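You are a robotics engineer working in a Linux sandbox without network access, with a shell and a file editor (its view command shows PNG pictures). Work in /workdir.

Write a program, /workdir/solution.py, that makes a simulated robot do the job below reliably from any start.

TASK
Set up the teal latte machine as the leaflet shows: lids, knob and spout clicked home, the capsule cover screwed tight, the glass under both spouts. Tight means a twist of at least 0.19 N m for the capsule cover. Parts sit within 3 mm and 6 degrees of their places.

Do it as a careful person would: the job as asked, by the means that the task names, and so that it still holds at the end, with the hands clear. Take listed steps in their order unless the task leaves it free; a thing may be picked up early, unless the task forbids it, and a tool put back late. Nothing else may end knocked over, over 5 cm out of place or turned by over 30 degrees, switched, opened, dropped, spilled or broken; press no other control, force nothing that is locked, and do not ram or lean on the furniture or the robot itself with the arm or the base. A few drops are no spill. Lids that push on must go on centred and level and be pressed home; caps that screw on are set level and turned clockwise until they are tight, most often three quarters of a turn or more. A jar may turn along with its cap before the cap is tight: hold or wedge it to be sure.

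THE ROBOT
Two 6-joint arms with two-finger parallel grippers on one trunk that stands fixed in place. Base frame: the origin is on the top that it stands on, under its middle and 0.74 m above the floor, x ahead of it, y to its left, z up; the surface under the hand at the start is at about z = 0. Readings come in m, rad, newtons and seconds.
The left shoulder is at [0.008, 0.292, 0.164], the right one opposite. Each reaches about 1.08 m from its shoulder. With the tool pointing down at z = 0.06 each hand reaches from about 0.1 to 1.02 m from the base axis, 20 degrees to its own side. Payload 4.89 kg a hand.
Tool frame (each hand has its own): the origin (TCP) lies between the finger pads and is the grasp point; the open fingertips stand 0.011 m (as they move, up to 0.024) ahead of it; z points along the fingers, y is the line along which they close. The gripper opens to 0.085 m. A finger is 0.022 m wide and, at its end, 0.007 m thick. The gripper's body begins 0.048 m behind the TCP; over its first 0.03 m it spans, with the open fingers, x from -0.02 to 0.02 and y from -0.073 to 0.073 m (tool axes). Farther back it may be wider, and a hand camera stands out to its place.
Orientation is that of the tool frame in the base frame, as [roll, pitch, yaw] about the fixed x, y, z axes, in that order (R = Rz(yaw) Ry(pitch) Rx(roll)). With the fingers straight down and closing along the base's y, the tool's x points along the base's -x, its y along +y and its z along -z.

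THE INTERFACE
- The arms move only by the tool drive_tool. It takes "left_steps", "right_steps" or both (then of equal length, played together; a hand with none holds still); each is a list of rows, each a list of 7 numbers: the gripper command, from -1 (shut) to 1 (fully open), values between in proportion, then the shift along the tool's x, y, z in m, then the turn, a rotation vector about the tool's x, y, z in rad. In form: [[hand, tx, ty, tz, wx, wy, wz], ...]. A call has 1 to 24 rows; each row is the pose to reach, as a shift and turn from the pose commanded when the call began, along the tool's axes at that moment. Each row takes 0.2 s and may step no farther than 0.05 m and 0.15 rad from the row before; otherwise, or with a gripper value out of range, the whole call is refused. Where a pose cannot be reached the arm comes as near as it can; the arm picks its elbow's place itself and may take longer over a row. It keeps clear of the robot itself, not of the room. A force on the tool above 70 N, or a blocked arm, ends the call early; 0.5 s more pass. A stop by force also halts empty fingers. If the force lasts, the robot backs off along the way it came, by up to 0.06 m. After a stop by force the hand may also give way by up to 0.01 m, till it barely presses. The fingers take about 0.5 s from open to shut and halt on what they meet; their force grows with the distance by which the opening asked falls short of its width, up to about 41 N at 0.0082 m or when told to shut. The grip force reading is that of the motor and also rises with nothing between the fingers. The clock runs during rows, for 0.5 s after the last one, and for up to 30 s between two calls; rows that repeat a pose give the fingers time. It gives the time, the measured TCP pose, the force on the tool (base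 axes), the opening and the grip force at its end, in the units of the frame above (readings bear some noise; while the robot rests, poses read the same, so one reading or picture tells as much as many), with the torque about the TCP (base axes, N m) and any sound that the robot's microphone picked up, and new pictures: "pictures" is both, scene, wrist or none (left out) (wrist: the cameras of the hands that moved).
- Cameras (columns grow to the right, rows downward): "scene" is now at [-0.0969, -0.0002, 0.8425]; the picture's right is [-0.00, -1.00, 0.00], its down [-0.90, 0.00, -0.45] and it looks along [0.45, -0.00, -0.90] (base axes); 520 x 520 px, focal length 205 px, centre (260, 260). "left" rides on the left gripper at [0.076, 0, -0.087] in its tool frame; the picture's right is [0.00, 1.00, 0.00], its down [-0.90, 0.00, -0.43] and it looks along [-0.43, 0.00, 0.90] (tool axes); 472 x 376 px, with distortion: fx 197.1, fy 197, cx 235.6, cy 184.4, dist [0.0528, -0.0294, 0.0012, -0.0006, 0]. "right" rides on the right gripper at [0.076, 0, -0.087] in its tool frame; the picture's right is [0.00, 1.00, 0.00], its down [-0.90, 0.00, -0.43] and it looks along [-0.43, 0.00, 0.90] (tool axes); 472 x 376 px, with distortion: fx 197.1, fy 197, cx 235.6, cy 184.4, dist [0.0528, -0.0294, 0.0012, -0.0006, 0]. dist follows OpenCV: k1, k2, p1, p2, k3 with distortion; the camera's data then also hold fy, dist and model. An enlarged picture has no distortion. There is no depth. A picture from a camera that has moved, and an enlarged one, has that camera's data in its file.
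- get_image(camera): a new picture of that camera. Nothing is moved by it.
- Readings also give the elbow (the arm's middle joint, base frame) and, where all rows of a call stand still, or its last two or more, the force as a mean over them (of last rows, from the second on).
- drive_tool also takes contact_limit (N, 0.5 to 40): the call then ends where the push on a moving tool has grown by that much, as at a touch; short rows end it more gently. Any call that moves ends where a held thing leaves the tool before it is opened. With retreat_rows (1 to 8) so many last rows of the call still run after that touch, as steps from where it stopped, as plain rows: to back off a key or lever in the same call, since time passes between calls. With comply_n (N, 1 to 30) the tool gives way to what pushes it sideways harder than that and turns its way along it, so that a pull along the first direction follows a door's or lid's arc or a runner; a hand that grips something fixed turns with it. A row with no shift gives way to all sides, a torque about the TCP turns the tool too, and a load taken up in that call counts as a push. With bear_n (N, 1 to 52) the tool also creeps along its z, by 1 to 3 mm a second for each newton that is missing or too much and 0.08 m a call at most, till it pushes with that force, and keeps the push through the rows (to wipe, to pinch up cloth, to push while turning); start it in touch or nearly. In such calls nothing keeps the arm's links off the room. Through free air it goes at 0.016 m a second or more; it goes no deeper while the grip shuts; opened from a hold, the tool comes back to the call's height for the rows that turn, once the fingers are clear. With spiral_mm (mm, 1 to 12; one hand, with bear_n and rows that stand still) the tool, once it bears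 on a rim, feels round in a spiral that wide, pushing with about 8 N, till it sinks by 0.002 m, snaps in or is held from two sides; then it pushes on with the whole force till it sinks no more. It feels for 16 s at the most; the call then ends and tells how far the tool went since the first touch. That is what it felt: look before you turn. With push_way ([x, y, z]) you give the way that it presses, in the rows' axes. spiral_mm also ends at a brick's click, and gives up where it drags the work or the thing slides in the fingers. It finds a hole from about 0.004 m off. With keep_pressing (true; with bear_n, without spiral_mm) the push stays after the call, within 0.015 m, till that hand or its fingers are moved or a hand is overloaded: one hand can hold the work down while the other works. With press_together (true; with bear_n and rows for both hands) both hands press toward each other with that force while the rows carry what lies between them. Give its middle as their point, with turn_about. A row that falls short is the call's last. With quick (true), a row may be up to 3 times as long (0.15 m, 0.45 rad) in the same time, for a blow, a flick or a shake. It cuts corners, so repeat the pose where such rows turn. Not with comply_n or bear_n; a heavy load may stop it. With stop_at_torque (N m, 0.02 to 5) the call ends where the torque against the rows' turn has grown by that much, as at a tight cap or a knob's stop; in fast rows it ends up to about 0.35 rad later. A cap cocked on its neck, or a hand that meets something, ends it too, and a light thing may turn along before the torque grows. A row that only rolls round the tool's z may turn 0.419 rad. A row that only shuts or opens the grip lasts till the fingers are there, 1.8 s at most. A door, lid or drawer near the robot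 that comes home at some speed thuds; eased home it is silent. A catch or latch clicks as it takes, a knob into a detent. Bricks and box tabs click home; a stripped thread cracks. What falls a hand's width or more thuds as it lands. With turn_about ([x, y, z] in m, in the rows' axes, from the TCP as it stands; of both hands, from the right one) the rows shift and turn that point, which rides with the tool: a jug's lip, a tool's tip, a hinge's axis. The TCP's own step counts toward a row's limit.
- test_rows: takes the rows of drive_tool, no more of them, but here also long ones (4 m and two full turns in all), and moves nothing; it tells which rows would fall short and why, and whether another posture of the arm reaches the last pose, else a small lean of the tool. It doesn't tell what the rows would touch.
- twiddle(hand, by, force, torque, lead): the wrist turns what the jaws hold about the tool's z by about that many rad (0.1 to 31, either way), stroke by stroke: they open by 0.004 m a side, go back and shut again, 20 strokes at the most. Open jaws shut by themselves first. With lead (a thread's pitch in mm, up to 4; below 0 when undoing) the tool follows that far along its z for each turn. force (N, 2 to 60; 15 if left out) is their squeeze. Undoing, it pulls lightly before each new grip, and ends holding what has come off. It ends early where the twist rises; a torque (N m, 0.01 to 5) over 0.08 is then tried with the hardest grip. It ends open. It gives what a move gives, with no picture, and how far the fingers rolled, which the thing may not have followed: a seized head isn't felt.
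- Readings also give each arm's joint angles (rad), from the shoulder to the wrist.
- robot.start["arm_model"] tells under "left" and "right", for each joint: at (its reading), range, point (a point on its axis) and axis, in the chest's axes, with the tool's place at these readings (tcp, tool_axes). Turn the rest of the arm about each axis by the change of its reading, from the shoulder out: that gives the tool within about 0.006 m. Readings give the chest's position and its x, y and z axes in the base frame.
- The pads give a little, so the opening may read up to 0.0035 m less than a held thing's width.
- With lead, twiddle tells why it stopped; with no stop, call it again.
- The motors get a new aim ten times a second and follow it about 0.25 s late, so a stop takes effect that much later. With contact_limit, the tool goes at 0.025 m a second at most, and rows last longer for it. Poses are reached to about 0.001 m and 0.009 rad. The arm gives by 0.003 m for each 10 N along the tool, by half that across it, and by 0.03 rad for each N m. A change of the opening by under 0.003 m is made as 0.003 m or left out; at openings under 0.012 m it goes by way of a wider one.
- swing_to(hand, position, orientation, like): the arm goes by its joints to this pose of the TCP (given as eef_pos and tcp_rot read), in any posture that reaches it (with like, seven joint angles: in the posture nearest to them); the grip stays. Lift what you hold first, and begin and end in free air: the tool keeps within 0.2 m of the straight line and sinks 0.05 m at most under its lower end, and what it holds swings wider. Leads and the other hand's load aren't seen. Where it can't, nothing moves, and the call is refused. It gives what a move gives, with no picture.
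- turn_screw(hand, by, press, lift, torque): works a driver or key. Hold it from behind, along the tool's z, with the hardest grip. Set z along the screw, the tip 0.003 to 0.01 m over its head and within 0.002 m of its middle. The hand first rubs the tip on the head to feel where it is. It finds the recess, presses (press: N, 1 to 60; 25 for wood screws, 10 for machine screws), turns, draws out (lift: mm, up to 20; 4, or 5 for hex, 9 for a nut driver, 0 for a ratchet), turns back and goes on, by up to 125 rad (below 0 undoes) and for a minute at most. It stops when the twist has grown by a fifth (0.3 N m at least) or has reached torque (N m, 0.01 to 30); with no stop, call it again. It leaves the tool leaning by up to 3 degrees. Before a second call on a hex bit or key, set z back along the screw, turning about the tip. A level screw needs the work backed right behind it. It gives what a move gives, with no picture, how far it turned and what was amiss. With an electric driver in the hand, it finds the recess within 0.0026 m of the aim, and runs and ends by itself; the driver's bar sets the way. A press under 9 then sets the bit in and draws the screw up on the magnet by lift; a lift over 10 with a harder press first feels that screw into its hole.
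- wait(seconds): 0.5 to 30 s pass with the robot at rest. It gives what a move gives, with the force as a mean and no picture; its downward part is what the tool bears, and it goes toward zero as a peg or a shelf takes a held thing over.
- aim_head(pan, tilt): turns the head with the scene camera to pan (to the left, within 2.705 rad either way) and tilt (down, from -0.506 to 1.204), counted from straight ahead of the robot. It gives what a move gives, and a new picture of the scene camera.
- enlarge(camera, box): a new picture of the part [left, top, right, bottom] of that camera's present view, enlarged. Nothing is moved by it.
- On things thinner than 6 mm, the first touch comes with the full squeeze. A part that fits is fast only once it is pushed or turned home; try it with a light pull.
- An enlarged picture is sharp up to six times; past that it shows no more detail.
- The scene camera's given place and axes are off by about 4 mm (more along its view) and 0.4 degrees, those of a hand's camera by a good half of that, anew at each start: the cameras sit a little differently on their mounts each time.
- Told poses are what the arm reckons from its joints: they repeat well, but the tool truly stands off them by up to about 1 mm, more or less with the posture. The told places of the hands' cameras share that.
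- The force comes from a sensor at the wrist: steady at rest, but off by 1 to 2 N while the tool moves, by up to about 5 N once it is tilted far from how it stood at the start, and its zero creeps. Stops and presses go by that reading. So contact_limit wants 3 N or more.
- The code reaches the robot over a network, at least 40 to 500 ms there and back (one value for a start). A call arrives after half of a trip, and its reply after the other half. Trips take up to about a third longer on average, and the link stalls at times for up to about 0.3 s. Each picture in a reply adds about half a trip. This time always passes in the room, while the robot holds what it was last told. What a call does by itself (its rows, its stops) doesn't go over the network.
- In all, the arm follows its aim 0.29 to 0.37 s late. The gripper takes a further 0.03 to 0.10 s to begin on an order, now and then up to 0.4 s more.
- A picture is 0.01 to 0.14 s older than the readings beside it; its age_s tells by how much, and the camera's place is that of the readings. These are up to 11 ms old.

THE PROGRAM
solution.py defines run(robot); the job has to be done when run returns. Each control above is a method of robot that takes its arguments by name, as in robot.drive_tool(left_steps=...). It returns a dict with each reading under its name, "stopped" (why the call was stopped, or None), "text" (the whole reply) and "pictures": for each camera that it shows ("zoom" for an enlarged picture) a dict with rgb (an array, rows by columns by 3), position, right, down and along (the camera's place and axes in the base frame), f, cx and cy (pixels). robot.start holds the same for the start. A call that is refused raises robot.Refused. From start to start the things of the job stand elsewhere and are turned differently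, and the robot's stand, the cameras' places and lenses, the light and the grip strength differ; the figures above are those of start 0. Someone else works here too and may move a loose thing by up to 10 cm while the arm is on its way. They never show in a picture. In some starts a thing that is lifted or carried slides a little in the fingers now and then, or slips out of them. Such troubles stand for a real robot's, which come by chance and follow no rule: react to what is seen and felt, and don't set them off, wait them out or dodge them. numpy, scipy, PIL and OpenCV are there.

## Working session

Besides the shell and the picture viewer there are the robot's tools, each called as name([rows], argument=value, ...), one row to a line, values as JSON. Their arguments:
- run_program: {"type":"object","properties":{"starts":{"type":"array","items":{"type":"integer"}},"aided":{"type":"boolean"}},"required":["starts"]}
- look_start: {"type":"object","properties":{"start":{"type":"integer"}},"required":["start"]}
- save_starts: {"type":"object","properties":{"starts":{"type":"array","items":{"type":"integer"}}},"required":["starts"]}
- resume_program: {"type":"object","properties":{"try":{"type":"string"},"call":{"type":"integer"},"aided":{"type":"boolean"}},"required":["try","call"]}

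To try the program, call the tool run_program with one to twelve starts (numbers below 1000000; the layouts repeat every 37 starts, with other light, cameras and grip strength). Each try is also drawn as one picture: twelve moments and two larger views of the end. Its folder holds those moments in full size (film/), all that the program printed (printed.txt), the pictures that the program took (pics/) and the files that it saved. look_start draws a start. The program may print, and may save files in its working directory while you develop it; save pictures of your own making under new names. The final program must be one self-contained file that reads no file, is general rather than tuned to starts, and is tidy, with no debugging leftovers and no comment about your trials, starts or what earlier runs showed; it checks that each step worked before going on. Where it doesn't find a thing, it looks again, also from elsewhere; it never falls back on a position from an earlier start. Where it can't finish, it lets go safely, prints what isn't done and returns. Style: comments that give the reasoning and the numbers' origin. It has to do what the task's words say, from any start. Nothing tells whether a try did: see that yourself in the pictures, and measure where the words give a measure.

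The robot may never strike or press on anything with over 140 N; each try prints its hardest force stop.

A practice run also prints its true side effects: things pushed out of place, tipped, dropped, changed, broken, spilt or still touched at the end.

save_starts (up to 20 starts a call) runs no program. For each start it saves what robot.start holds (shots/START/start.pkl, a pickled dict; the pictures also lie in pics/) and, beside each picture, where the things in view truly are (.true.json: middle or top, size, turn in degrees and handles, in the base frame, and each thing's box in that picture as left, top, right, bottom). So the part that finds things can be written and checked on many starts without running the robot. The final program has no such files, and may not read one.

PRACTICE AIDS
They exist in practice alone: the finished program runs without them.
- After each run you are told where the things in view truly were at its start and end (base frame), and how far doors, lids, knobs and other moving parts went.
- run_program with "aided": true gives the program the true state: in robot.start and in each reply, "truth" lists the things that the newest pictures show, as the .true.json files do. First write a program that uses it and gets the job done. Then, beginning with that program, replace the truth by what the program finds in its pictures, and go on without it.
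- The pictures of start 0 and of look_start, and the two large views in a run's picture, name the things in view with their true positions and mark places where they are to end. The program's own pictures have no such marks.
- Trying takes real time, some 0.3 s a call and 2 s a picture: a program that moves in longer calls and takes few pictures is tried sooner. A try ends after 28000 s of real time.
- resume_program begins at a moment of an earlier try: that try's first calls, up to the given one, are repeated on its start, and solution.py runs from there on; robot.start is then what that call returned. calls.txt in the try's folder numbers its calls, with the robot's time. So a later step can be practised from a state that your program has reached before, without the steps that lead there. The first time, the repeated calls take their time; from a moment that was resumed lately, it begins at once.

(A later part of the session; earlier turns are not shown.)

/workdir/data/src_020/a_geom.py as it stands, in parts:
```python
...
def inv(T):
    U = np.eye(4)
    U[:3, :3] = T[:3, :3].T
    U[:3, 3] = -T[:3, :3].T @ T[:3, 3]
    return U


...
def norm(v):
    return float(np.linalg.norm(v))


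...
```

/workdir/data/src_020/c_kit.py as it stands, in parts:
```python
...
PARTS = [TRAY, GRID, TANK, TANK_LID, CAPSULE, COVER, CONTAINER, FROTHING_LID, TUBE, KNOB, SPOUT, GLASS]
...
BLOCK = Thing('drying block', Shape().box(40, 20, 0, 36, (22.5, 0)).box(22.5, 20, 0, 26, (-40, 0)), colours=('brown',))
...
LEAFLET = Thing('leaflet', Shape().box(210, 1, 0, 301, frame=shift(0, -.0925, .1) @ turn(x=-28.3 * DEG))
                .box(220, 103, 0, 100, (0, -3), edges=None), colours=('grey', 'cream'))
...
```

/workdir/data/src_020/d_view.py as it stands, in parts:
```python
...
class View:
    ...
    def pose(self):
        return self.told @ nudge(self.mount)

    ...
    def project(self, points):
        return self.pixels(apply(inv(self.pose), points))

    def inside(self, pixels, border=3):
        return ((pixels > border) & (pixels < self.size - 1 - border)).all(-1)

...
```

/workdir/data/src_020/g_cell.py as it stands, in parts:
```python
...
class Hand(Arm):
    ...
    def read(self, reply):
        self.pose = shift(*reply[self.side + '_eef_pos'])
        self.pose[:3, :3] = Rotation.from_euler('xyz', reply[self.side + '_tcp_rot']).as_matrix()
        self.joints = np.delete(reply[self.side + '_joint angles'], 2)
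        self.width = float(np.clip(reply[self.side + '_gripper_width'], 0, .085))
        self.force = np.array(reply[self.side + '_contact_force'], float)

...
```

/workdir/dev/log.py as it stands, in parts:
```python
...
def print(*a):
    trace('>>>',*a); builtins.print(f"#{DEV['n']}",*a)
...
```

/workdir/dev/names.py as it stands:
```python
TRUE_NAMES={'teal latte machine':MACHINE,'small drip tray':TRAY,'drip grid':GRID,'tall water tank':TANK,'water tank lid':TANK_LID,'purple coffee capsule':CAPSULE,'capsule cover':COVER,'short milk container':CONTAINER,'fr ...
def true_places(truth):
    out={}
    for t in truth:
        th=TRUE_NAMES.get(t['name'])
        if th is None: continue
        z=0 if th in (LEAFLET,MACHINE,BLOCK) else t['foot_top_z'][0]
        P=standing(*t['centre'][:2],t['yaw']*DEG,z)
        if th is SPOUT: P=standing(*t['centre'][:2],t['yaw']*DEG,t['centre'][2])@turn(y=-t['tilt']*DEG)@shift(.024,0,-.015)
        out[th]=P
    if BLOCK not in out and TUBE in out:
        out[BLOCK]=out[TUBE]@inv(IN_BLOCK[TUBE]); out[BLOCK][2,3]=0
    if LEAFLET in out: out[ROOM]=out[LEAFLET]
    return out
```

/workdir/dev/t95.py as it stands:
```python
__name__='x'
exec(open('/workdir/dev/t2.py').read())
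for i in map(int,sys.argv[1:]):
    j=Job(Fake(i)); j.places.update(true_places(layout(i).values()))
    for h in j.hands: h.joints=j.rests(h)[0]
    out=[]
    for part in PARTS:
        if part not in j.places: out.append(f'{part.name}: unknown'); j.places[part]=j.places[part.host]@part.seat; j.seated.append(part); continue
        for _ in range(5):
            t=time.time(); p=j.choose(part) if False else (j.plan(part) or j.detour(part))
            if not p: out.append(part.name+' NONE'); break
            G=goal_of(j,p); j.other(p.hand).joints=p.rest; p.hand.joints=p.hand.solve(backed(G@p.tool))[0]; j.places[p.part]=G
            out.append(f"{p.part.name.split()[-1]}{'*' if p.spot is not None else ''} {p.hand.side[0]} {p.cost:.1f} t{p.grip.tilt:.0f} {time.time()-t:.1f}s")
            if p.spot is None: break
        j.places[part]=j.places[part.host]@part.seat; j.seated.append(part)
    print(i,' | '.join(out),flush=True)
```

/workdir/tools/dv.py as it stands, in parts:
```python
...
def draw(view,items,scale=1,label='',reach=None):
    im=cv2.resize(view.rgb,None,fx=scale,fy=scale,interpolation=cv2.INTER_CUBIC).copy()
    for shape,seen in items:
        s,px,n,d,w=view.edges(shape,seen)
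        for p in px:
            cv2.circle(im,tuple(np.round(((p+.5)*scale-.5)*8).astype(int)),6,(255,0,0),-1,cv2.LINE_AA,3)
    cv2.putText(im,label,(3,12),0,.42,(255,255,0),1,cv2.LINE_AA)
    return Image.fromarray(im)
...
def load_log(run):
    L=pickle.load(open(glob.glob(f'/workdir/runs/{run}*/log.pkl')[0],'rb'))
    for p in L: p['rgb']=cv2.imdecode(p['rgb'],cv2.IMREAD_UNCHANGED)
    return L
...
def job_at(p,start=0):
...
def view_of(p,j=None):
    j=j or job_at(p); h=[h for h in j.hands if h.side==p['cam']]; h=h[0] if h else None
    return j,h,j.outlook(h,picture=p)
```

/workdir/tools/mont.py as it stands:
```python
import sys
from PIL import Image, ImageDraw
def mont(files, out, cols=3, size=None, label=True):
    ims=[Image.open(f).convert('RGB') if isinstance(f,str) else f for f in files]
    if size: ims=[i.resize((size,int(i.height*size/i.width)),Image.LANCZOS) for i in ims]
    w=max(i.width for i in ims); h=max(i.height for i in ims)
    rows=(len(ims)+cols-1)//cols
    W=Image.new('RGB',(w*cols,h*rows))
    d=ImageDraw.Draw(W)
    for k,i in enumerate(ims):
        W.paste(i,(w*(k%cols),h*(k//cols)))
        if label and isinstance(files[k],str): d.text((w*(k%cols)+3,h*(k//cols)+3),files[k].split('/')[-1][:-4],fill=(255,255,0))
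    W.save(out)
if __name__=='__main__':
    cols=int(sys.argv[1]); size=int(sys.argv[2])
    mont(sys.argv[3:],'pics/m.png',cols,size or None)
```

```bash
cd /workdir && cat tools/dv.py tools/layouts.py
```

```text
import sys,pickle,glob,os
sys.path.insert(0,'/workdir/tools')
for _f in sorted(glob.glob('/workdir/src/*.py')):
    exec(compile(open(_f).read(),_f,'exec'))
from mont import mont
from PIL import Image
np.set_printoptions(precision=2,suppress=True,linewidth=170)
def draw(view,items,scale=1,label='',reach=None):
    im=cv2.resize(view.rgb,None,fx=scale,fy=scale,interpolation=cv2.INTER_CUBIC).copy()
    for shape,seen in items:
        s,px,n,d,w=view.edges(shape,seen)
        for p in px:
            cv2.circle(im,tuple(np.round(((p+.5)*scale-.5)*8).astype(int)),6,(255,0,0),-1,cv2.LINE_AA,3)
    cv2.putText(im,label,(3,12),0,.42,(255,255,0),1,cv2.LINE_AA)
    return Image.fromarray(im)
exec(open('/workdir/dev/names.py').read())
BY_NAME={t.name:t for t in PARTS+[MACHINE,BLOCK,LEAFLET,ROOM,BENCH,MAST]}
def load_log(run):
    L=pickle.load(open(glob.glob(f'/workdir/runs/{run}*/log.pkl')[0],'rb'))
    for p in L: p['rgb']=cv2.imdecode(p['rgb'],cv2.IMREAD_UNCHANGED)
    return L
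class Fake:
    def __init__(s,i=0): s.start=pickle.load(open(f'/workdir/shots/{i}/start.pkl','rb'))
def job_at(p,start=0):
    j=Job(Fake(start)); j.places={BY_NAME[k]:v for k,v in p['places'].items()}
    for h in j.hands:
        d=p['hands'][h.side]; h.pose=d['pose']; h.joints=d['joints']; h.width=d['width']; h.camera.mount[:]=d['mount']; h.camera.on_carrier=d.get('on_carrier',h.camera.on_carrier); h.load=d['load'] and (BY_NAME[d['load'][0]],d['load'][1])
    j.seated=[BY_NAME[n] for n in p.get('seated',[])]
    j.dropped={BY_NAME[n] for n in p.get('dropped',[])}
    j.scene.mount[:]=p.get('scene_mount',0)
    if p['cam']=='scene': j.scene.on_carrier=Camera(p,np.eye(4)).on_carrier
    return j
def view_of(p,j=None):
    j=j or job_at(p); h=[h for h in j.hands if h.side==p['cam']]; h=h[0] if h else None
    return j,h,j.outlook(h,picture=p)
import json,glob,numpy as np
def layout(i):
    T={}
    for f in glob.glob(f'/workdir/shots/{i}/pics/*.true.json'):
        d=json.load(open(f)); d=d if isinstance(d,list) else d.get('things',d.get('truth'))
        for t in d: T[t['name']]=t
    return T
```

```bash
cd /workdir && cat > dev/u1.py <<'E'
exec(open('/workdir/tools/dv.py').read())
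ims=[]
for run in sys.argv[1:]:
    L=load_log(run); p=L[0]; q=[x for x in L if 'leaflet' in x['places']][0]
    j,h,v=view_of(p,job_at(p)); 
    tp=true_places(p['truth'].values())
    ims.append(draw(v,[(LEAFLET.shape,inv(v.pose)@q['places']['leaflet'])],1,run))
    print(run, v.size, v.f)
mont(ims,'pics/m.png',2,640)
E
python3 dev/u1.py 021_start14 021_start12 021_start18 021_start20
```

```text
021_start14 [520 520] 632.7
021_start12 [520 520] 591.0
021_start18 [520 520] 645.1
021_start20 [520 520] 607.4
```

View /workdir/pics/m.png

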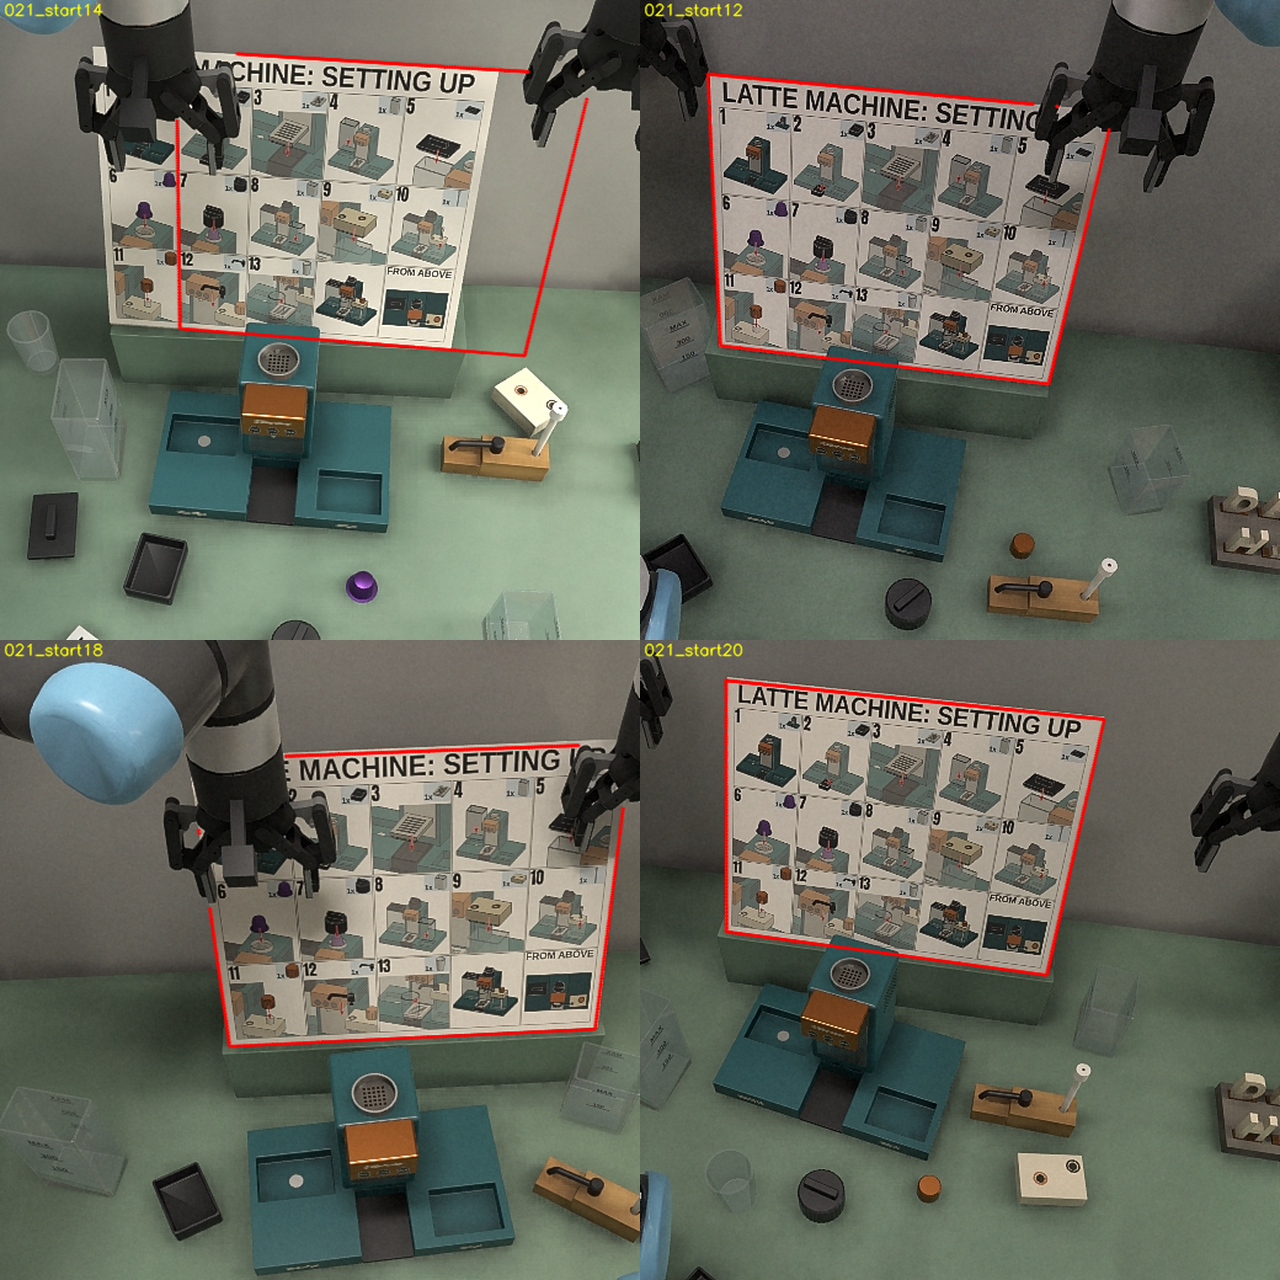

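```bash
cd /workdir && grep -v "review" runs/021_start18/trace.txt | tail -n +22 | cut -c1-150 | head -60; echo; n=$(grep -n "slipped" runs/021_start22/trace.txt | head -1 | cut -d: -f1); tail -n +$((n-12)) runs/021_start22/trace.txt | grep -v "review" | cut -c1-190 | head -70
```

```text
        0.61 milk container [ 382.1  -290.78    0.  ] lean 0 vs truth [ 4.1  -1.78  0.  ] 0.2
        0.57 glass [116.9 109.7   0. ] lean 0 vs truth [ 2.9 -2.3  0. ] -0.0
        0.55 tank lid [ 97.58 -28.98   0.  ] lean 0 vs truth [ -32.42 -236.98    0.  ] 22.3
        0.50 drip grid [ 320.17 -416.19    0.  ] lean 0 vs truth [ 220.17 -390.19    0.  ] -8.4
        0.49 drying block [ 233.5  -300.32    0.  ] lean 0 vs truth [-20.5  -39.32   0.  ] -179.9
        0.48 drip grid [286.44 197.62   0.  ] lean 0 vs truth [186.44 223.62   0.  ] 21.4
        0.42 tank lid [286.45 196.97   0.  ] lean 0 vs truth [156.45 -11.03   0.  ] 43.5
#7 t=0 == calibrate left
#7 t=0 == go_and_see left machine    
#10 t=21 == go_and_see left machine    
#12 t=25 == go_and_see left machine    
    mount [ 2.86 -1.7  -1.4 ] [-0.31 -0.19  0.32] machine vs truth [-0.05 -0.34 -0.21] -0.2 leaflet vs truth [ 1.85 -0.57  0.  ] 0.0
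#14 t=30 == calibrate right
#14 t=30 == go_and_see right machine    
#17 t=39 == go_and_see right machine    
#19 t=42 == go_and_see right machine    
    mount [-0.36  0.01  1.02] [-0.09 -0.02 -0.25] machine vs truth [-0.09  0.44 -0.5 ] 0.0 leaflet vs truth [ 1.85 -0.57  0.  ] 0.0
    mount [ 3.08  0.26 -4.24] [-0.14 -0.32 -0.04] machine vs truth [-0.09  0.44 -0.5 ] 0.0 leaflet vs truth [-4.7   1.18 -0.25] 0.2
#23 t=53 == go_and_see left tank lid  
    #25 identify tank lid -> 0.74 tank lid [130.24 208.08  -0.5 ] lean 0 vs truth [ 0.24  0.08 -0.5 ] 0.3
    #26 identify frothing lid -> 0.67 frothing lid [ 306.57 -406.78   -0.5 ] lean 0 vs truth [ 0.57 -0.78 -0.5 ] -0.1
#26 t=58 == go_and_see right capsule cover  
    #30 identify capsule cover -> 0.74 capsule cover [  71.27 -127.47   -0.5 ] lean 0 vs truth [ 0.27  0.53 -0.5 ] 0.3
    #31 identify froth knob -> 0.42 froth knob [ 226.64 -376.14   -0.5 ] lean 0 vs truth [ 1.64  0.86 -0.5 ] -0.0
    #32 identify water tank -> 0.53 water tank [330.28 320.88  -0.5 ] lean 0 vs truth [ 1.28 -0.12 -0.5 ] 0.3
    #33 identify drip tray -> 0.67 drip tray [280.34 198.     0.  ] lean 0 vs truth [0.34 0.   0.  ] 0.1
#33 t=75 == go_and_see right drying block  
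    #35 identify drying block -> 0.64 drying block [ 254.77 -260.59   -0.5 ] lean 0 vs truth [ 0.77  0.41 -0.5 ] 0.7
#35 t=86 == go_and_see right suction tube  
    #37 identify suction tube -> 0.76 suction tube [ 228.93 -299.31    5.54] lean 0 vs truth [-0.07 -0.31 -0.46] 0.0
#37 t=90 == go_and_see right milk spout  
    #39 identify milk spout -> 0.78 milk spout [ 254.72 -259.17   23.44] lean 2 vs truth [-0.44  0.35 -0.84] 0.3
    #40 identify milk container -> 0.67 milk container [ 378.82 -288.73   -0.5 ] lean 0 vs truth [ 0.82  0.27 -0.5 ] 0.0
    #41 identify glass -> 0.69 glass [111.33 113.53  -0.5 ] lean 0 vs truth [-2.67  1.53 -0.5 ] -0.0
#41 t=95 == go_and_see left drip grid  
    #45 identify drip grid -> 0.50 drip grid [137.14 207.91   0.  ] lean 0 vs truth [ 37.14 233.91   0.  ] -21.7
#47 t=119 == tiles
    #53 search 2 rests, 7 views, 0.8 s
        0.72 froth knob [ 226.96 -378.27    0.  ] lean 0 vs truth [ 1.96 -1.27  0.  ] -0.0
#53 t=119 == go_and_see right patch  
    #56 search 2 rests, 1 views, 0.1 s
        0.72 froth knob [ 225.38 -376.88    0.  ] lean 0 vs truth [0.38 0.12 0.  ] -0.0
        0.57 capsule [ 125.31 -289.15    0.  ] lean 0 vs truth [ 1.31 -0.15  0.  ] -0.0
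    #57 identify capsule -> 0.53 capsule [ 125.45 -289.27    0.  ] lean 0 vs truth [ 1.45 -0.27  0.  ] -0.0
#57 t=128 == go_and_see left patch  
#59 t=136 == go_and_see right patch  
    #61 search 1 rests, 1 views, 0.1 s
#61 t=141 == go_and_see left patch  
#62 t=147 == go_and_see right patch  
    #62 search 1 rests, 0 views, 0.0 s
#62 t=147 == go_and_see right patch  
    #64 search 1 rests, 1 views, 0.1 s
        0.54 froth knob [ 225.85 -377.15    0.  ] lean 0 vs truth [ 0.85 -0.15  0.  ] -0.0
#64 t=151 == go_and_see right patch  
    #66 search 1 rests, 1 views, 0.1 s
        0.71 froth knob [ 224.18 -377.75    0.  ] lean 0 vs truth [-0.82 -0.75  0.  ] -0.0
#66 t=155 == go_and_see left patch  
    #69 search 1 rests, 1 views, 0.1 s
#69 t=166 == go_and_see left patch  
    #72 search 1 rests, 1 views, 0.1 s

    #265 measure capsule met 0.78 moved [-0.87 -1.22  0.04] [-0.   -0.01  0.05] vs truth [-0.6  -0.45 -0.11] -0.0
    #268 measure capsule met 0.75 moved [-0.25  0.06  0.03] [-0.   -0.01 -0.02] vs truth [-0.86 -0.39 -0.12] -0.0
    #271 measure_load capsule met 0.90 moved [ 1.   -0.04 -0.12] [ 0.3  -1.68 -0.6 ] vs truth [ 0.15 -0.08  0.03] -0.0
#276 t=438 == hand_on capsule [left cost 3.6 tilt 0 w 26] 
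#276 t=438 == put capsule [left cost 2.7 tilt 0 w 26]
#277 t=438 == lose capsule 
    #277 t=442 drive_tool left p=[238.1   7.2 193.9] F=[ 0.4 -0.8 -0.4] M=[ 0.14  0.08 -0.02] w=22.3 ff=0.0 heard: thud | stopped in row 6 (left hand): the held thing left the tool; the comm
>>> Trouble: the capsule has slipped out of the fingers.
#277 t=442 == back_off
    #284 identify capsule -> 0.44 capsule [249.14  -1.02  17.8 ] lean 106 vs truth [12.14 -8.02 31.8 ] -0.0
#286 t=448 == tiles
    #292 search 4 rests, 7 views, 1.2 s
        0.60 capsule [250.11  -0.01  17.8 ] lean 106 vs truth [13.11 -7.01 31.8 ] 0.0
        0.53 capsule [250.05   1.22  17.8 ] lean 106 vs truth [13.05 -5.78 31.8 ] -0.0
        0.50 capsule [247.02  17.75  17.8 ] lean 106 vs truth [10.02 10.75 31.8 ] -0.0
        0.36 capsule [237.57   1.06  26.  ] lean 180 vs truth [ 0.57 -5.94 40.  ] 0.0
        0.34 capsule [240.9    7.05  26.  ] lean 180 vs truth [ 3.9   0.05 40.  ] -0.0
        0.31 capsule [239.71   9.72   0.  ] lean 0 vs truth [ 2.71  2.72 14.  ] -0.0
#292 t=448 == go_and_see right capsule  
    #294 identify capsule -> 0.56 capsule [248.98   1.98  17.8 ] lean 106 vs truth [11.98 -5.02 31.8 ] -0.0
#294 t=456 == take capsule [left cost 7.8 tilt -60 w 26]
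    #298 identify capsule -> 0.70 capsule [250.12   0.63  17.8 ] lean 106 vs truth [13.12 -6.37 31.8 ] 0.0
    #298 measure capsule met 0.79 moved [ 1.14 -1.36  0.07] [-1.13  0.01 -0.32] vs truth [13.12 -6.37 31.87] 0.0
    #298 measure capsule met 0.79 moved [1.41 2.36 0.17] [-6.86  0.01 -1.93] vs truth [12.97 -6.29 31.98] -0.0
    #298 measure capsule met 0.50 moved [-0.86  0.38  0.04] [-0. -0. -0.] vs truth [ 3.78 -1.72 40.04] 0.0
    #298 measure capsule met 0.52 moved [ 3.48 -9.65  0.09] [ 1.26 -0.    0.35] vs truth [ 3.15 -3.05 31.89] 0.0
    #298 measure capsule met 0.79 moved [ 1.14 -1.36  0.07] [-1.13  0.01 -0.32] vs truth [13.12 -6.37 31.87] 0.0
    #301 measure capsule met 0.77 moved [-2.08  0.77  1.22] [0.56 0.   0.16] vs truth [11.04 -5.6  33.02] -0.0
    #308 measure_load capsule met 0.87 moved [ 1.63 -0.1   1.  ] [-0.17  0.64 -0.12] vs truth [10.69 -5.89 32.72] -0.0
#314 t=484 == hand_on capsule [left cost 7.8 tilt -60 w 26] 
#314 t=484 == put capsule [left cost 5.3 tilt -60 w 26]
#316 t=491 == lose capsule 
    #316 t=495 drive_tool left p=[367.4  30.3 249.3] F=[-0.9  0.  -1.1] M=[ 0.11 -0.05 -0.11] w=19.2 ff=0.1 heard: thud | stopped in row 9 (left hand): the held thing left the tool; the comm
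>>> Trouble: the capsule has slipped out of the fingers.
#316 t=495 == back_off
#324 t=500 == tiles
    #330 search 4 rests, 7 views, 0.7 s
#330 t=500 == go_and_see right patch  
    #332 search 4 rests, 1 views, 0.1 s
#332 t=505 == go_and_see right patch  
    #334 search 4 rests, 1 views, 0.1 s
#334 t=508 == go_and_see left patch  
    #337 search 4 rests, 1 views, 0.1 s
#337 t=514 == go_and_see left patch  
    #339 search 4 rests, 1 views, 0.1 s
#339 t=517 == go_and_see right patch  
    #342 search 4 rests, 1 views, 0.1 s
#342 t=523 == go_and_see right patch  
    #346 search 4 rests, 1 views, 0.1 s
#346 t=532 == go_and_see right patch  
    #348 search 4 rests, 1 views, 0.1 s
#348 t=536 == go_and_see left patch  
    #352 search 4 rests, 1 views, 0.1 s
#352 t=548 == go_and_see left patch  
    #354 search 4 rests, 1 views, 0.1 s
#354 t=551 == go_and_see left patch  
    #356 search 4 rests, 1 views, 0.1 s
#356 t=556 == go_and_see right patch  
    #360 search 4 rests, 1 views, 0.1 s
#360 t=566 == go_and_see left patch  
    #364 search 4 rests, 1 views, 0.1 s
#364 t=579 == go_and_see right patch  
    #367 search 4 rests, 1 views, 0.1 s
#367 t=589 == go_and_see right patch  
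    #369 search 4 rests, 1 views, 0.1 s
#369 t=592 == go_and_see left patch  
    #373 search 4 rests, 1 views, 0.1 s
#373 t=604 == go_and_see left patch  
    #375 search 4 rests, 1 views, 0.1 s
#375 t=608 == go_and_see right patch  
```

```bash
cd /workdir && tail -32 runs/021_start18/trace.txt | grep -v "^final\|review" | cut -c1-150; cat > dev/u2.py <<'E'
exec(open('/workdir/tools/dv.py').read())
L=load_log('021_start22'); ims=[]
for p in L:
    if p['n']<324 or p['n']>400: continue
    j,h,v=view_of(p); px=v.project(np.array([[.35,-.175,.013]]))[0]
    if v.inside(px[None],30)[0] and len(ims)<8:
        x,y=px.astype(int); r=int(max(25,.05*v.f/norm(v.pose[:3,3]-(.35,-.175,0))))
        ims.append(Image.fromarray(v.rgb[max(0,y-r):y+r,max(0,x-r):x+r]).resize((300,300),Image.LANCZOS)); print(p['n'],p['cam'],[ (t['centre'],t.get('tilt')) for n,t in p['truth'].items() if 'coffee' in n])
mont(ims,'pics/m.png',4)
E
python3 dev/u2.py
```

```text
    #86 search 1 rests, 1 views, 0.1 s
    #87 search 1 rests, 1 views, 0.1 s
#87 t=208 == go_and_see left patch  
    #90 search 1 rests, 1 views, 0.1 s
#90 t=217 == go_and_see right patch  
    #93 search 1 rests, 1 views, 0.1 s
#93 t=225 == go_and_see right patch  
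    #95 search 1 rests, 1 views, 0.1 s
#95 t=229 == go_and_see left patch  
    #98 search 1 rests, 1 views, 0.1 s
#98 t=235 == go_and_see right patch  
#99 t=238 == go_and_see left patch  
    #100 search 1 rests, 0 views, 0.0 s
#100 t=239 == detour drip tray
#100 t=239 == detour drip tray
>>> Giving up: the drip tray could not be fitted.
#100 t=239 == wind_up
#100 t=239 == back_off
#100 t=239 == back_off
>>> Not fitted: drip tray, drip grid, water tank, tank lid, capsule, capsule cover, milk container, frothing lid, suction tube, froth knob, milk spout
324 scene [([0.35, -0.175, 0.013], 180)]
328 scene [([0.35, -0.175, 0.013], 180)]
332 right [([0.35, -0.175, 0.013], 180)]
342 right [([0.35, -0.175, 0.013], 180)]
348 right [([0.35, -0.175, 0.013], 180)]
390 right [([0.35, -0.175, 0.013], 180)]
393 scene [([0.35, -0.175, 0.013], 180)]
397 scene [([0.35, -0.175, 0.013], 180)]
```

View /workdir/pics/m.png

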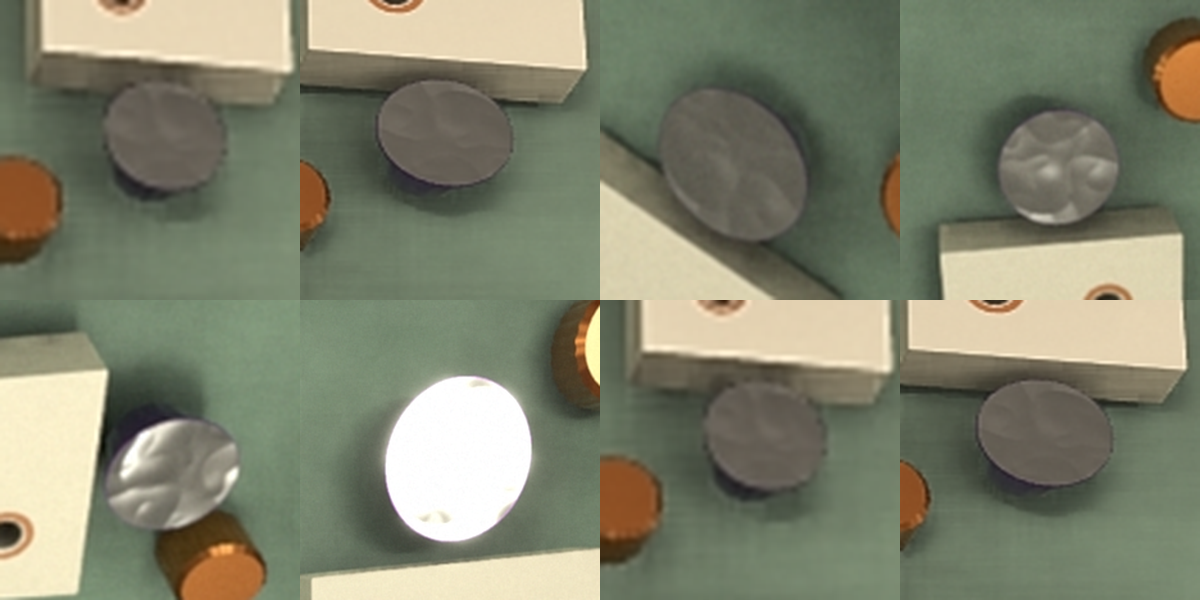

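```bash
cd /workdir && cat > tools/mklay.py <<'E'
# Keep the first truth of each logged aided run as a layout for offline planning.
exec(open('/workdir/tools/dv.py').read())
import json,re
out=json.load(open('/workdir/data/layouts.json')) if os.path.exists('/workdir/data/layouts.json') else {}
for f in sorted(glob.glob('/workdir/runs/%s*/log.pkl'%sys.argv[1])):
    i=int(re.search(r'start(\d+)',f)[1])%37
    T={}
    for p in pickle.load(open(f,'rb')):
        for n,t in p['truth'].items(): T.setdefault(n,t)
    if all(k in true_places(T.values()) for k in PARTS+[BLOCK]): out.setdefault(str(i),T)
    else: print(i,'incomplete',[k.name for k in PARTS+[BLOCK] if k not in true_places(T.values())]); out.setdefault(str(i),T)
json.dump(out,open('/workdir/data/layouts.json','w')); print(sorted(map(int,out)))
E
python3 tools/mklay.py 017_; python3 tools/mklay.py 021_; cat > tools/layouts.py <<'E'
import json
_L=json.load(open('/workdir/data/layouts.json'))
def layout(i): return _L[str(i)]
E
cat dev/names.py; sed -i 's/j=Job(Fake(i))/j=Job(Fake(0))/' dev/t95.py dev/t50.py; timeout 500 python3 dev/t95.py 18
```

```text
[0, 1, 2, 3, 4, 5, 6, 7, 8, 9, 10, 11]
[0, 1, 2, 3, 4, 5, 6, 7, 8, 9, 10, 11, 12, 13, 14, 15, 16, 17, 18, 19, 20, 21, 22, 23]
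TRUE_NAMES={'teal latte machine':MACHINE,'small drip tray':TRAY,'drip grid':GRID,'tall water tank':TANK,'water tank lid':TANK_LID,'purple coffee capsule':CAPSULE,'capsule cover':COVER,'short milk container':CONTAINER,'frothing lid':FROTHING_LID,'suction tube':TUBE,'froth knob':KNOB,'milk spout':SPOUT,'latte glass':GLASS,'drying block':BLOCK,'leaflet':LEAFLET}
def true_places(truth):
    out={}
    for t in truth:
        th=TRUE_NAMES.get(t['name'])
        if th is None: continue
        z=0 if th in (LEAFLET,MACHINE,BLOCK) else t['foot_top_z'][0]
        P=standing(*t['centre'][:2],t['yaw']*DEG,z)
        if th is SPOUT: P=standing(*t['centre'][:2],t['yaw']*DEG,t['centre'][2])@turn(y=-t['tilt']*DEG)@shift(.024,0,-.015)
        out[th]=P
    if BLOCK not in out and TUBE in out:
        out[BLOCK]=out[TUBE]@inv(IN_BLOCK[TUBE]); out[BLOCK][2,3]=0
    if LEAFLET in out: out[ROOM]=out[LEAFLET]
    return out
18 drip tray NONE | drip grid NONE | tank r 3.6 t0 2.2s | lid r 7.2 t0 4.4s | capsule r 6.3 t30 1.1s | cover r 5.3 t0 0.4s | container r 7.4 t15 0.6s | lid r 4.7 t15 0.8s | tube r 3.5 t0 0.9s | knob l 5.8 t0 13.6s | spout r 5.1 t0 0.8s | glass l 10.0 t45 13.3s
```

```bash
cd /workdir && n=$(grep -n "== take milk container" runs/021_start17/trace.txt | head -1 | cut -d: -f1); tail -n +$n runs/021_start17/trace.txt | grep -v "review" | cut -c1-170 | head -40; echo ...;  tail -n +$n runs/021_start17/trace.txt | grep  "==\|>>>\|measure_seat\|whole\|check\|load - goal" | cut -c1-150 | head -60
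```

```text
#322 t=646 == take milk container [right cost 4.8 tilt 15 w 54]
    #326 measure milk container met 0.69 moved [-0.58  1.01 -0.32] [-0.02  0.03  0.39] vs truth [ 0.02  0.21 -0.49] -0.0
    #329 measure milk container met 0.60 moved [-0.23 -0.59  0.41] [-0.   -0.02 -0.27] vs truth [-0.23 -0.36  0.24] -0.3
    #334 measure_load milk container met 0.61 moved [-0.05  0.06  0.44] [-0.23 -0.59  0.2 ] vs truth [ 0.82 -0.22  0.87] -0.1
#339 t=675 == hand_on milk container [right cost 4.8 tilt 15 w 54] 
#339 t=675 == put milk container [right cost 4.0 tilt 15 w 54]
    #342 measure_load milk container met 0.63 moved [ 0.27  0.12 -0.08] [-0.09 -0.06  0.07] vs truth [ 1.02 -0.19  0.54] 0.8
    #343 whole met 0.50 x [ 0.44  1.44 -0.38 -0.02  0.07 -0.45]
    #343 measure_seat machine met 0.57 moved [ 0.12  0.04 -0.07] [ 0.    0.03 -0.06] vs truth [ 3.89 -0.48 -0.44] 0.4
    #349 t=703 drive_tool right p=[309.4 -70.2 114. ] F=[-0.5  0.8 -0.1] M=[-0.03 -0.13 -0.01] w=54.1 ff=40.8 stopped in row 5 (right hand): TOUCH
    #350 measure_load milk container met 0.56 moved [-0.06 -0.03 -0.16] [-0.02  0.01  0.09] vs truth [ 0.87 -0.26  0.6 ] 0.8
    #357 t=715 drive_tool right p=[310.3 -71.3 114.3] F=[-0.8  0.7 -0.2] M=[-0.13 -0.1   0.  ] w=54.1 ff=40.3 stopped in row 4 (right hand): TOUCH
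    #358 measure_load milk container met 0.60 moved [-0.49 -1.88  0.75] [ 0.16  0.52 -0.47] vs truth [-0.46 -2.21  1.64] 0.3
    #365 t=727 drive_tool right p=[310.5 -70.2 113.8] F=[-0.9  0.8  0. ] M=[-0.1  -0.15 -0.02] w=54.1 ff=40.3 stopped in row 4 (right hand): TOUCH
    #366 measure_load milk container met 0.57 moved [-0.92  1.87 -0.78] [ 0.73 -0.23 -0.03] vs truth [-0.42  0.32  0.38] 0.3
    #373 t=739 drive_tool right p=[309.9 -70.2 113.4] F=[-0.4  1.1  0. ] M=[-0.17 -0.09  0.01] w=54.1 ff=40.6 stopped in row 5 (right hand): TOUCH
    #374 measure_load milk container met 0.60 moved [-0.09  0.04  0.12] [ 0.05 -0.08  0.05] vs truth [-0.7   0.41  1.11] 0.3
    #381 t=751 drive_tool right p=[310.9 -71.9 113.6] F=[-0.6  1.4 -0.2] M=[-0.17 -0.12 -0.01] w=54.1 ff=40.7 stopped in row 5 (right hand): TOUCH
    #382 measure_load milk container met 0.58 moved [ 0.13 -0.47  0.14] [-0.1   0.06  0.2 ] vs truth [ 0.02 -1.26  0.42] 0.4
    #389 t=764 drive_tool right p=[309.4 -71.7 113.5] F=[-0.9  1.5 -0.5] M=[-0.09 -0.18 -0.02] w=54.1 ff=40.6 stopped in row 5 (right hand): TOUCH
    #390 measure_load milk container met 0.58 moved [ 0.04 -0.37 -0.05] [0.01 0.1  0.03] vs truth [-0.45 -1.34  0.27] 0.5
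    #397 t=776 drive_tool right p=[310.4 -71.  113.7] F=[-0.5  1.  -0.1] M=[-0.07 -0.1  -0.01] w=54.1 ff=40.2 stopped in row 4 (right hand): TOUCH
    #398 measure_load milk container met 0.59 moved [ 0.5  -1.44  0.39] [-0.47  0.49 -0.06] vs truth [ 0.22 -2.17  1.86] 0.4
    #405 t=788 drive_tool right p=[309.4 -69.5 113.9] F=[-0.4  0.8 -0.1] M=[-0.12 -0.07  0.02] w=54.1 ff=40.4 stopped in row 4 (right hand): TOUCH
    #406 measure_load milk container met 0.57 moved [0.12 0.25 0.17] [-0.11 -0.11  0.05] vs truth [ 0.44 -1.97  1.24] 0.6
    #413 t=800 drive_tool right p=[310.2 -71.3 113.9] F=[-0.6  0.7  0. ] M=[-0.12 -0.07  0.  ] w=54.1 ff=40.6 stopped in row 5 (right hand): TOUCH
    #414 measure_load milk container met 0.55 moved [ 0.04  0.01 -0.02] [-0.   -0.01 -0.04] vs truth [ 0.38 -1.08  1.25] 0.4
    #421 t=812 drive_tool right p=[310.2 -68.5 113.8] F=[-0.7  0.8 -0.3] M=[-0.15 -0.09  0.  ] w=54.1 ff=40.7 stopped in row 4 (right hand): TOUCH
    #422 measure_load milk container met 0.57 moved [-0.01  0.03 -0.16] [ 0.05 -0.03 -0.08] vs truth [ 0.54 -1.52  0.98] 0.3
    #429 t=824 drive_tool right p=[311.1 -71.2 113.6] F=[-1.1  1.6 -0.4] M=[-0.18 -0.13 -0.03] w=54.1 ff=40.3 stopped in row 5 (right hand): TOUCH
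    #430 measure_load milk container met 0.59 moved [-0.01 -0.26 -0.03] [-0.05  0.14 -0.02] vs truth [ 0.48 -1.48  0.75] -0.3
    #437 t=836 drive_tool right p=[310.3 -71.2 113.9] F=[-0.7  1.7  0.3] M=[-0.24 -0.1  -0.01] w=54.1 ff=40.5 stopped in row 5 (right hand): TOUCH
    #438 measure_load milk container met 0.63 moved [ 0.11 -0.25 -0.21] [-0.04  0.17 -0.08] vs truth [ 0.03 -1.88  0.84] -0.2
    #443 t=845 drive_tool right p=[311.8 -68.7 114.4] F=[-0.8  1.  -0.1] M=[-0.13 -0.11  0.  ] w=54.1 ff=40.3 stopped in row 5 (right hand): TOUCH
    #444 measure_load milk container met 0.58 moved [0.04 0.3  0.33] [-0.01 -0.19 -0.06] vs truth [-0.47 -1.47  1.69] 0.2
    #451 t=857 drive_tool right p=[309.6 -68.3 113.7] F=[-0.9  1.2  0.2] M=[-0.21 -0.11 -0.01] w=54.1 ff=40.1 stopped in row 4 (right hand): TOUCH
    #452 measure_load milk container met 0.61 moved [-0.07 -0.13 -0.4 ] [0.03 0.13 0.09] vs truth [-0.27 -1.73  0.57] -0.3
    #459 t=869 drive_tool right p=[312.1 -69.9 113.9] F=[-0.7  1.3 -0.5] M=[-0.19 -0.09  0.  ] w=54.1 ff=40.3 stopped in row 5 (right hand): TOUCH
    #460 measure_load milk container met 0.60 moved [-0.07  0.07  0.12] [ 0.1  -0.05 -0.1 ] vs truth [ 0.37 -1.93  0.9 ] 0.1
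    #467 t=881 drive_tool right p=[308.2 -70.  113. ] F=[-1.1  1.   0.2] M=[-0.16  0.   -0.01] w=54.1 ff=40.4 stopped in row 5 (right hand): TOUCH
...
#322 t=646 == take milk container [right cost 4.8 tilt 15 w 54]
#339 t=675 == hand_on milk container [right cost 4.8 tilt 15 w 54] 
#339 t=675 == put milk container [right cost 4.0 tilt 15 w 54]
    #343 whole met 0.50 x [ 0.44  1.44 -0.38 -0.02  0.07 -0.45]
    #343 measure_seat machine met 0.57 moved [ 0.12  0.04 -0.07] [ 0.    0.03 -0.06] vs truth [ 3.89 -0.48 -0.44] 0.4
    milk container: load - goal [ 1.96 -1.3  18.12] F=[-0.6  1.1 -1.2]
>>> Trouble: the milk container does not go into its seat.
#648 t=1155 == back_off
#653 t=1159 == hand_on milk container [right cost 4.8 tilt 15 w 54] 
#653 t=1159 == put milk container [right cost 4.7 tilt 15 w 54]
    #656 whole met 0.46 x [ 0.14  1.15  0.14 -0.    0.05 -0.45]
    #656 measure_seat machine met 0.53 moved [ 0.17 -0.02  0.02] [ 0.    0.03 -0.07] vs truth [ 3.66 -0.22  0.15] 0.4
    milk container: load - goal [ 3.56 -2.54 18.12] F=[-1.3  0.5 -2. ]
>>> Trouble: the milk container does not go into its seat.
#959 t=1631 == back_off
#964 t=1635 == hand_on milk container [right cost 4.8 tilt 15 w 54] 
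#964 t=1635 == parking right
#964 t=1635 == set_down right 
#977 t=1656 == take milk container [right cost 6.3 tilt -15 w 54]
#995 t=1681 == hand_on milk container [right cost 6.3 tilt -15 w 54] 
#995 t=1681 == put milk container [right cost 5.6 tilt -15 w 54]
    #1000 whole met 0.51 x [ 0.38  0.43 -0.41  0.01  0.05 -0.04]
    #1000 measure_seat machine met 0.51 moved [ 0.03 -0.03 -0.11] [ 0.01  0.02 -0.03] vs truth [ 2.8  -0.47 -0.52] 0.8
    milk container: load - goal [-3.05  0.41  1.06] F=[-1.2  0.3 -1.6]
#1113 t=1878 == finish right milk container 
#1114 t=1878 == go_and_see right milk container  
    #1116 check milk container met 0.80 moved [-0.84 -2.93 -0.74] [ 1.29 -2.26 -0.5 ] vs truth [ 2.03 -3.49 -0.39] 0.3
    #1116 check milk container met 0.77 moved [-2.25  1.81 -1.3 ] [ 0.49  1.01 -0.34] vs truth [ 0.62  1.25 -0.95] 0.5
>>> Trouble: the milk container does not sit in its place.
#1116 t=1885 == back_off
#1120 t=1885 == finish right milk container 
#1121 t=1885 == go_and_see right milk container  
    #1122 check milk container met 0.77 moved [-1.99  1.44 -1.95] [ 0.5   1.08 -0.41] vs truth [ 0.56  1.26 -0.95] 0.5
    #1122 check milk container met 0.76 moved [-2.01  1.44 -1.78] [ 0.52  1.09 -0.38] vs truth [ 0.54  1.26 -0.78] 0.5
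>>> Trouble: the milk container does not sit in its place.
#1122 t=1885 == back_off
#1126 t=1885 == take milk container [left cost 3.9 tilt 15 w 54]
#1142 t=1916 == hand_on milk container [left cost 3.9 tilt 15 w 54] 
#1142 t=1916 == put milk container [left cost 2.8 tilt 15 w 54]
    #1145 whole met 0.47 x [ 0.46  1.24 -0.15  0.    0.05 -0.24]
    #1145 measure_seat machine met 0.55 moved [ 0.18 -0.03 -0.01] [ 0.    0.03 -0.08] vs truth [ 3.75 -0.56 -0.16] 0.6
    milk container: load - goal [ 2.36 -0.45 18.1 ] F=[-2.2 -1.  -0.2]
>>> Trouble: the milk container does not go into its seat.
#1455 t=2404 == back_off
#1461 t=2408 == hand_on milk container [left cost 3.9 tilt 15 w 54] 
#1461 t=2408 == put milk container [left cost 5.1 tilt 15 w 54]
    #1464 whole met 0.59 x [ 0.42 -2.03 -0.32  0.02  0.08 -0.43]
    #1464 measure_seat machine met 0.67 moved [-0.07  0.1  -0.13] [0.01 0.04 0.01] vs truth [ 0.24 -0.33 -0.44] 0.5
    milk container: load - goal [ 0.33  0.   -0.15] F=[-2.  -1.3  1.7]
#1472 t=2432 == finish left milk container 
    #1473 check milk container met 0.70 moved [-0.16 -1.1  -0.19] [-0.02 -0.01 -0.03] vs truth [ 0.59 -1.23  0.14] 0.5
#1478 t=2432 == take frothing lid [right cost 4.7 tilt 0 w 55]
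#1493 t=2460 == hand_on frothing lid [right cost 4.7 tilt 0 w 55] 
#1493 t=2460 == put frothing lid [right cost 2.8 tilt 0 w 55]
    #1497 whole met 0.61 x [-0.36 -2.86 -0.02  0.06 -0.02 -0.46]
    #1497 measure_seat milk container met 0.65 moved [-0.43  0.05 -0.02] [0.01 0.   0.16] vs truth [0.27 0.28 0.96] 0.6
    frothing lid: load - goal [0.54 0.42 1.95] F=[-0.7  0.3  2.7]
#1509 t=2498 == finish right frothing lid 
    #1510 check frothing lid met 0.95 moved [ 0.82  0.37 -0.02] [-0.05 -0.31 -0.13] vs truth [-0.01  0.69  0.94] -0.5
#1514 t=2498 == take suction tube [right cost 2.8 tilt 0 w 16]
```

```bash
cd /workdir && grep -n "machine" runs/021_start17/trace.txt | grep -v review | sed -n 8,34p | cut -c1-150; ls runs/021_start17/fits | grep machine | tr '\n' ' '; python3 tools/mont.py 3 472 $(ls runs/021_start17/fits/*machine* | head -6)
```

```text
33:#18 t=49 == go_and_see right machine    
34:#20 t=53 == go_and_see right machine    
35:    mount [-1.21  0.38  0.68] [-0.25  0.19 -0.23] machine vs truth [ 0.39  0.65 -0.17] -0.1 leaflet vs truth [5.26 6.01 0.  ] 0.3
36:    mount [-0.05  2.33 -8.38] [-0.07  0.32  0.09] machine vs truth [ 0.39  0.65 -0.17] -0.1 leaflet vs truth [-4.05 -0.03 -0.65] 0.3
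56:>>> TRUTH MOVED teal latte machine [0.385, 0.031, 0.092] -> [0.355, 0.028, 0.092] tilt 0
61:#57 t=155 == lose machine 
68:    #64 identify machine -> 0.65 machine [356.4  27.9   0. ] lean 0 vs truth [ 1.4 -0.1  0. ] -0.1
69:    #65 identify machine -> 0.64 machine [356.34  27.95   0.  ] lean 0 vs truth [ 1.34 -0.05  0.  ] -0.1
74:    #69 measure_seat machine met 0.68 moved [ 0.02 -0.15 -0.03] [-0.02 -0.   -0.12] vs truth [ 0.78 -0.71 -0.3 ] -1.1
125:    #151 measure_seat machine met 0.63 moved [-0.08  0.    0.02] [ 0.01  0.02 -0.02] vs truth [-0.35 -0.12  0.31] -0.3
190:    #248 measure_seat machine met 0.77 moved [-0.04  0.04  0.11] [0.   0.01 0.  ] vs truth [0.2  0.12 0.48] -0.0
233:    #305 measure_seat machine met 0.68 moved [-0.16  0.37  0.3 ] [-0.02 -0.12  0.05] vs truth [0.21 0.28 0.19] -0.1
260:    #343 measure_seat machine met 0.57 moved [ 0.12  0.04 -0.07] [ 0.    0.03 -0.06] vs truth [ 3.89 -0.48 -0.44] 0.4
354:    #656 measure_seat machine met 0.53 moved [ 0.17 -0.02  0.02] [ 0.    0.03 -0.07] vs truth [ 3.66 -0.22  0.15] 0.4
468:    #1000 measure_seat machine met 0.51 moved [ 0.03 -0.03 -0.11] [ 0.01  0.02 -0.03] vs truth [ 2.8  -0.47 -0.52] 0.8
532:    #1145 measure_seat machine met 0.55 moved [ 0.18 -0.03 -0.01] [ 0.    0.03 -0.08] vs truth [ 3.75 -0.56 -0.16] 0.6
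627:    #1464 measure_seat machine met 0.67 moved [-0.07  0.1  -0.13] [0.01 0.04 0.01] vs truth [ 0.24 -0.33 -0.44] 0.5
767:>>> The latte machine is set up.
0064_machine.jpg 0065_machine.jpg 0069_machine.jpg 0151_machine.jpg 0248_machine.jpg 0305_machine.jpg 0343_machine.jpg 0656_machine.jpg 1000_machine.jpg 1145_machine.jpg 1464_machine.jpg 
```

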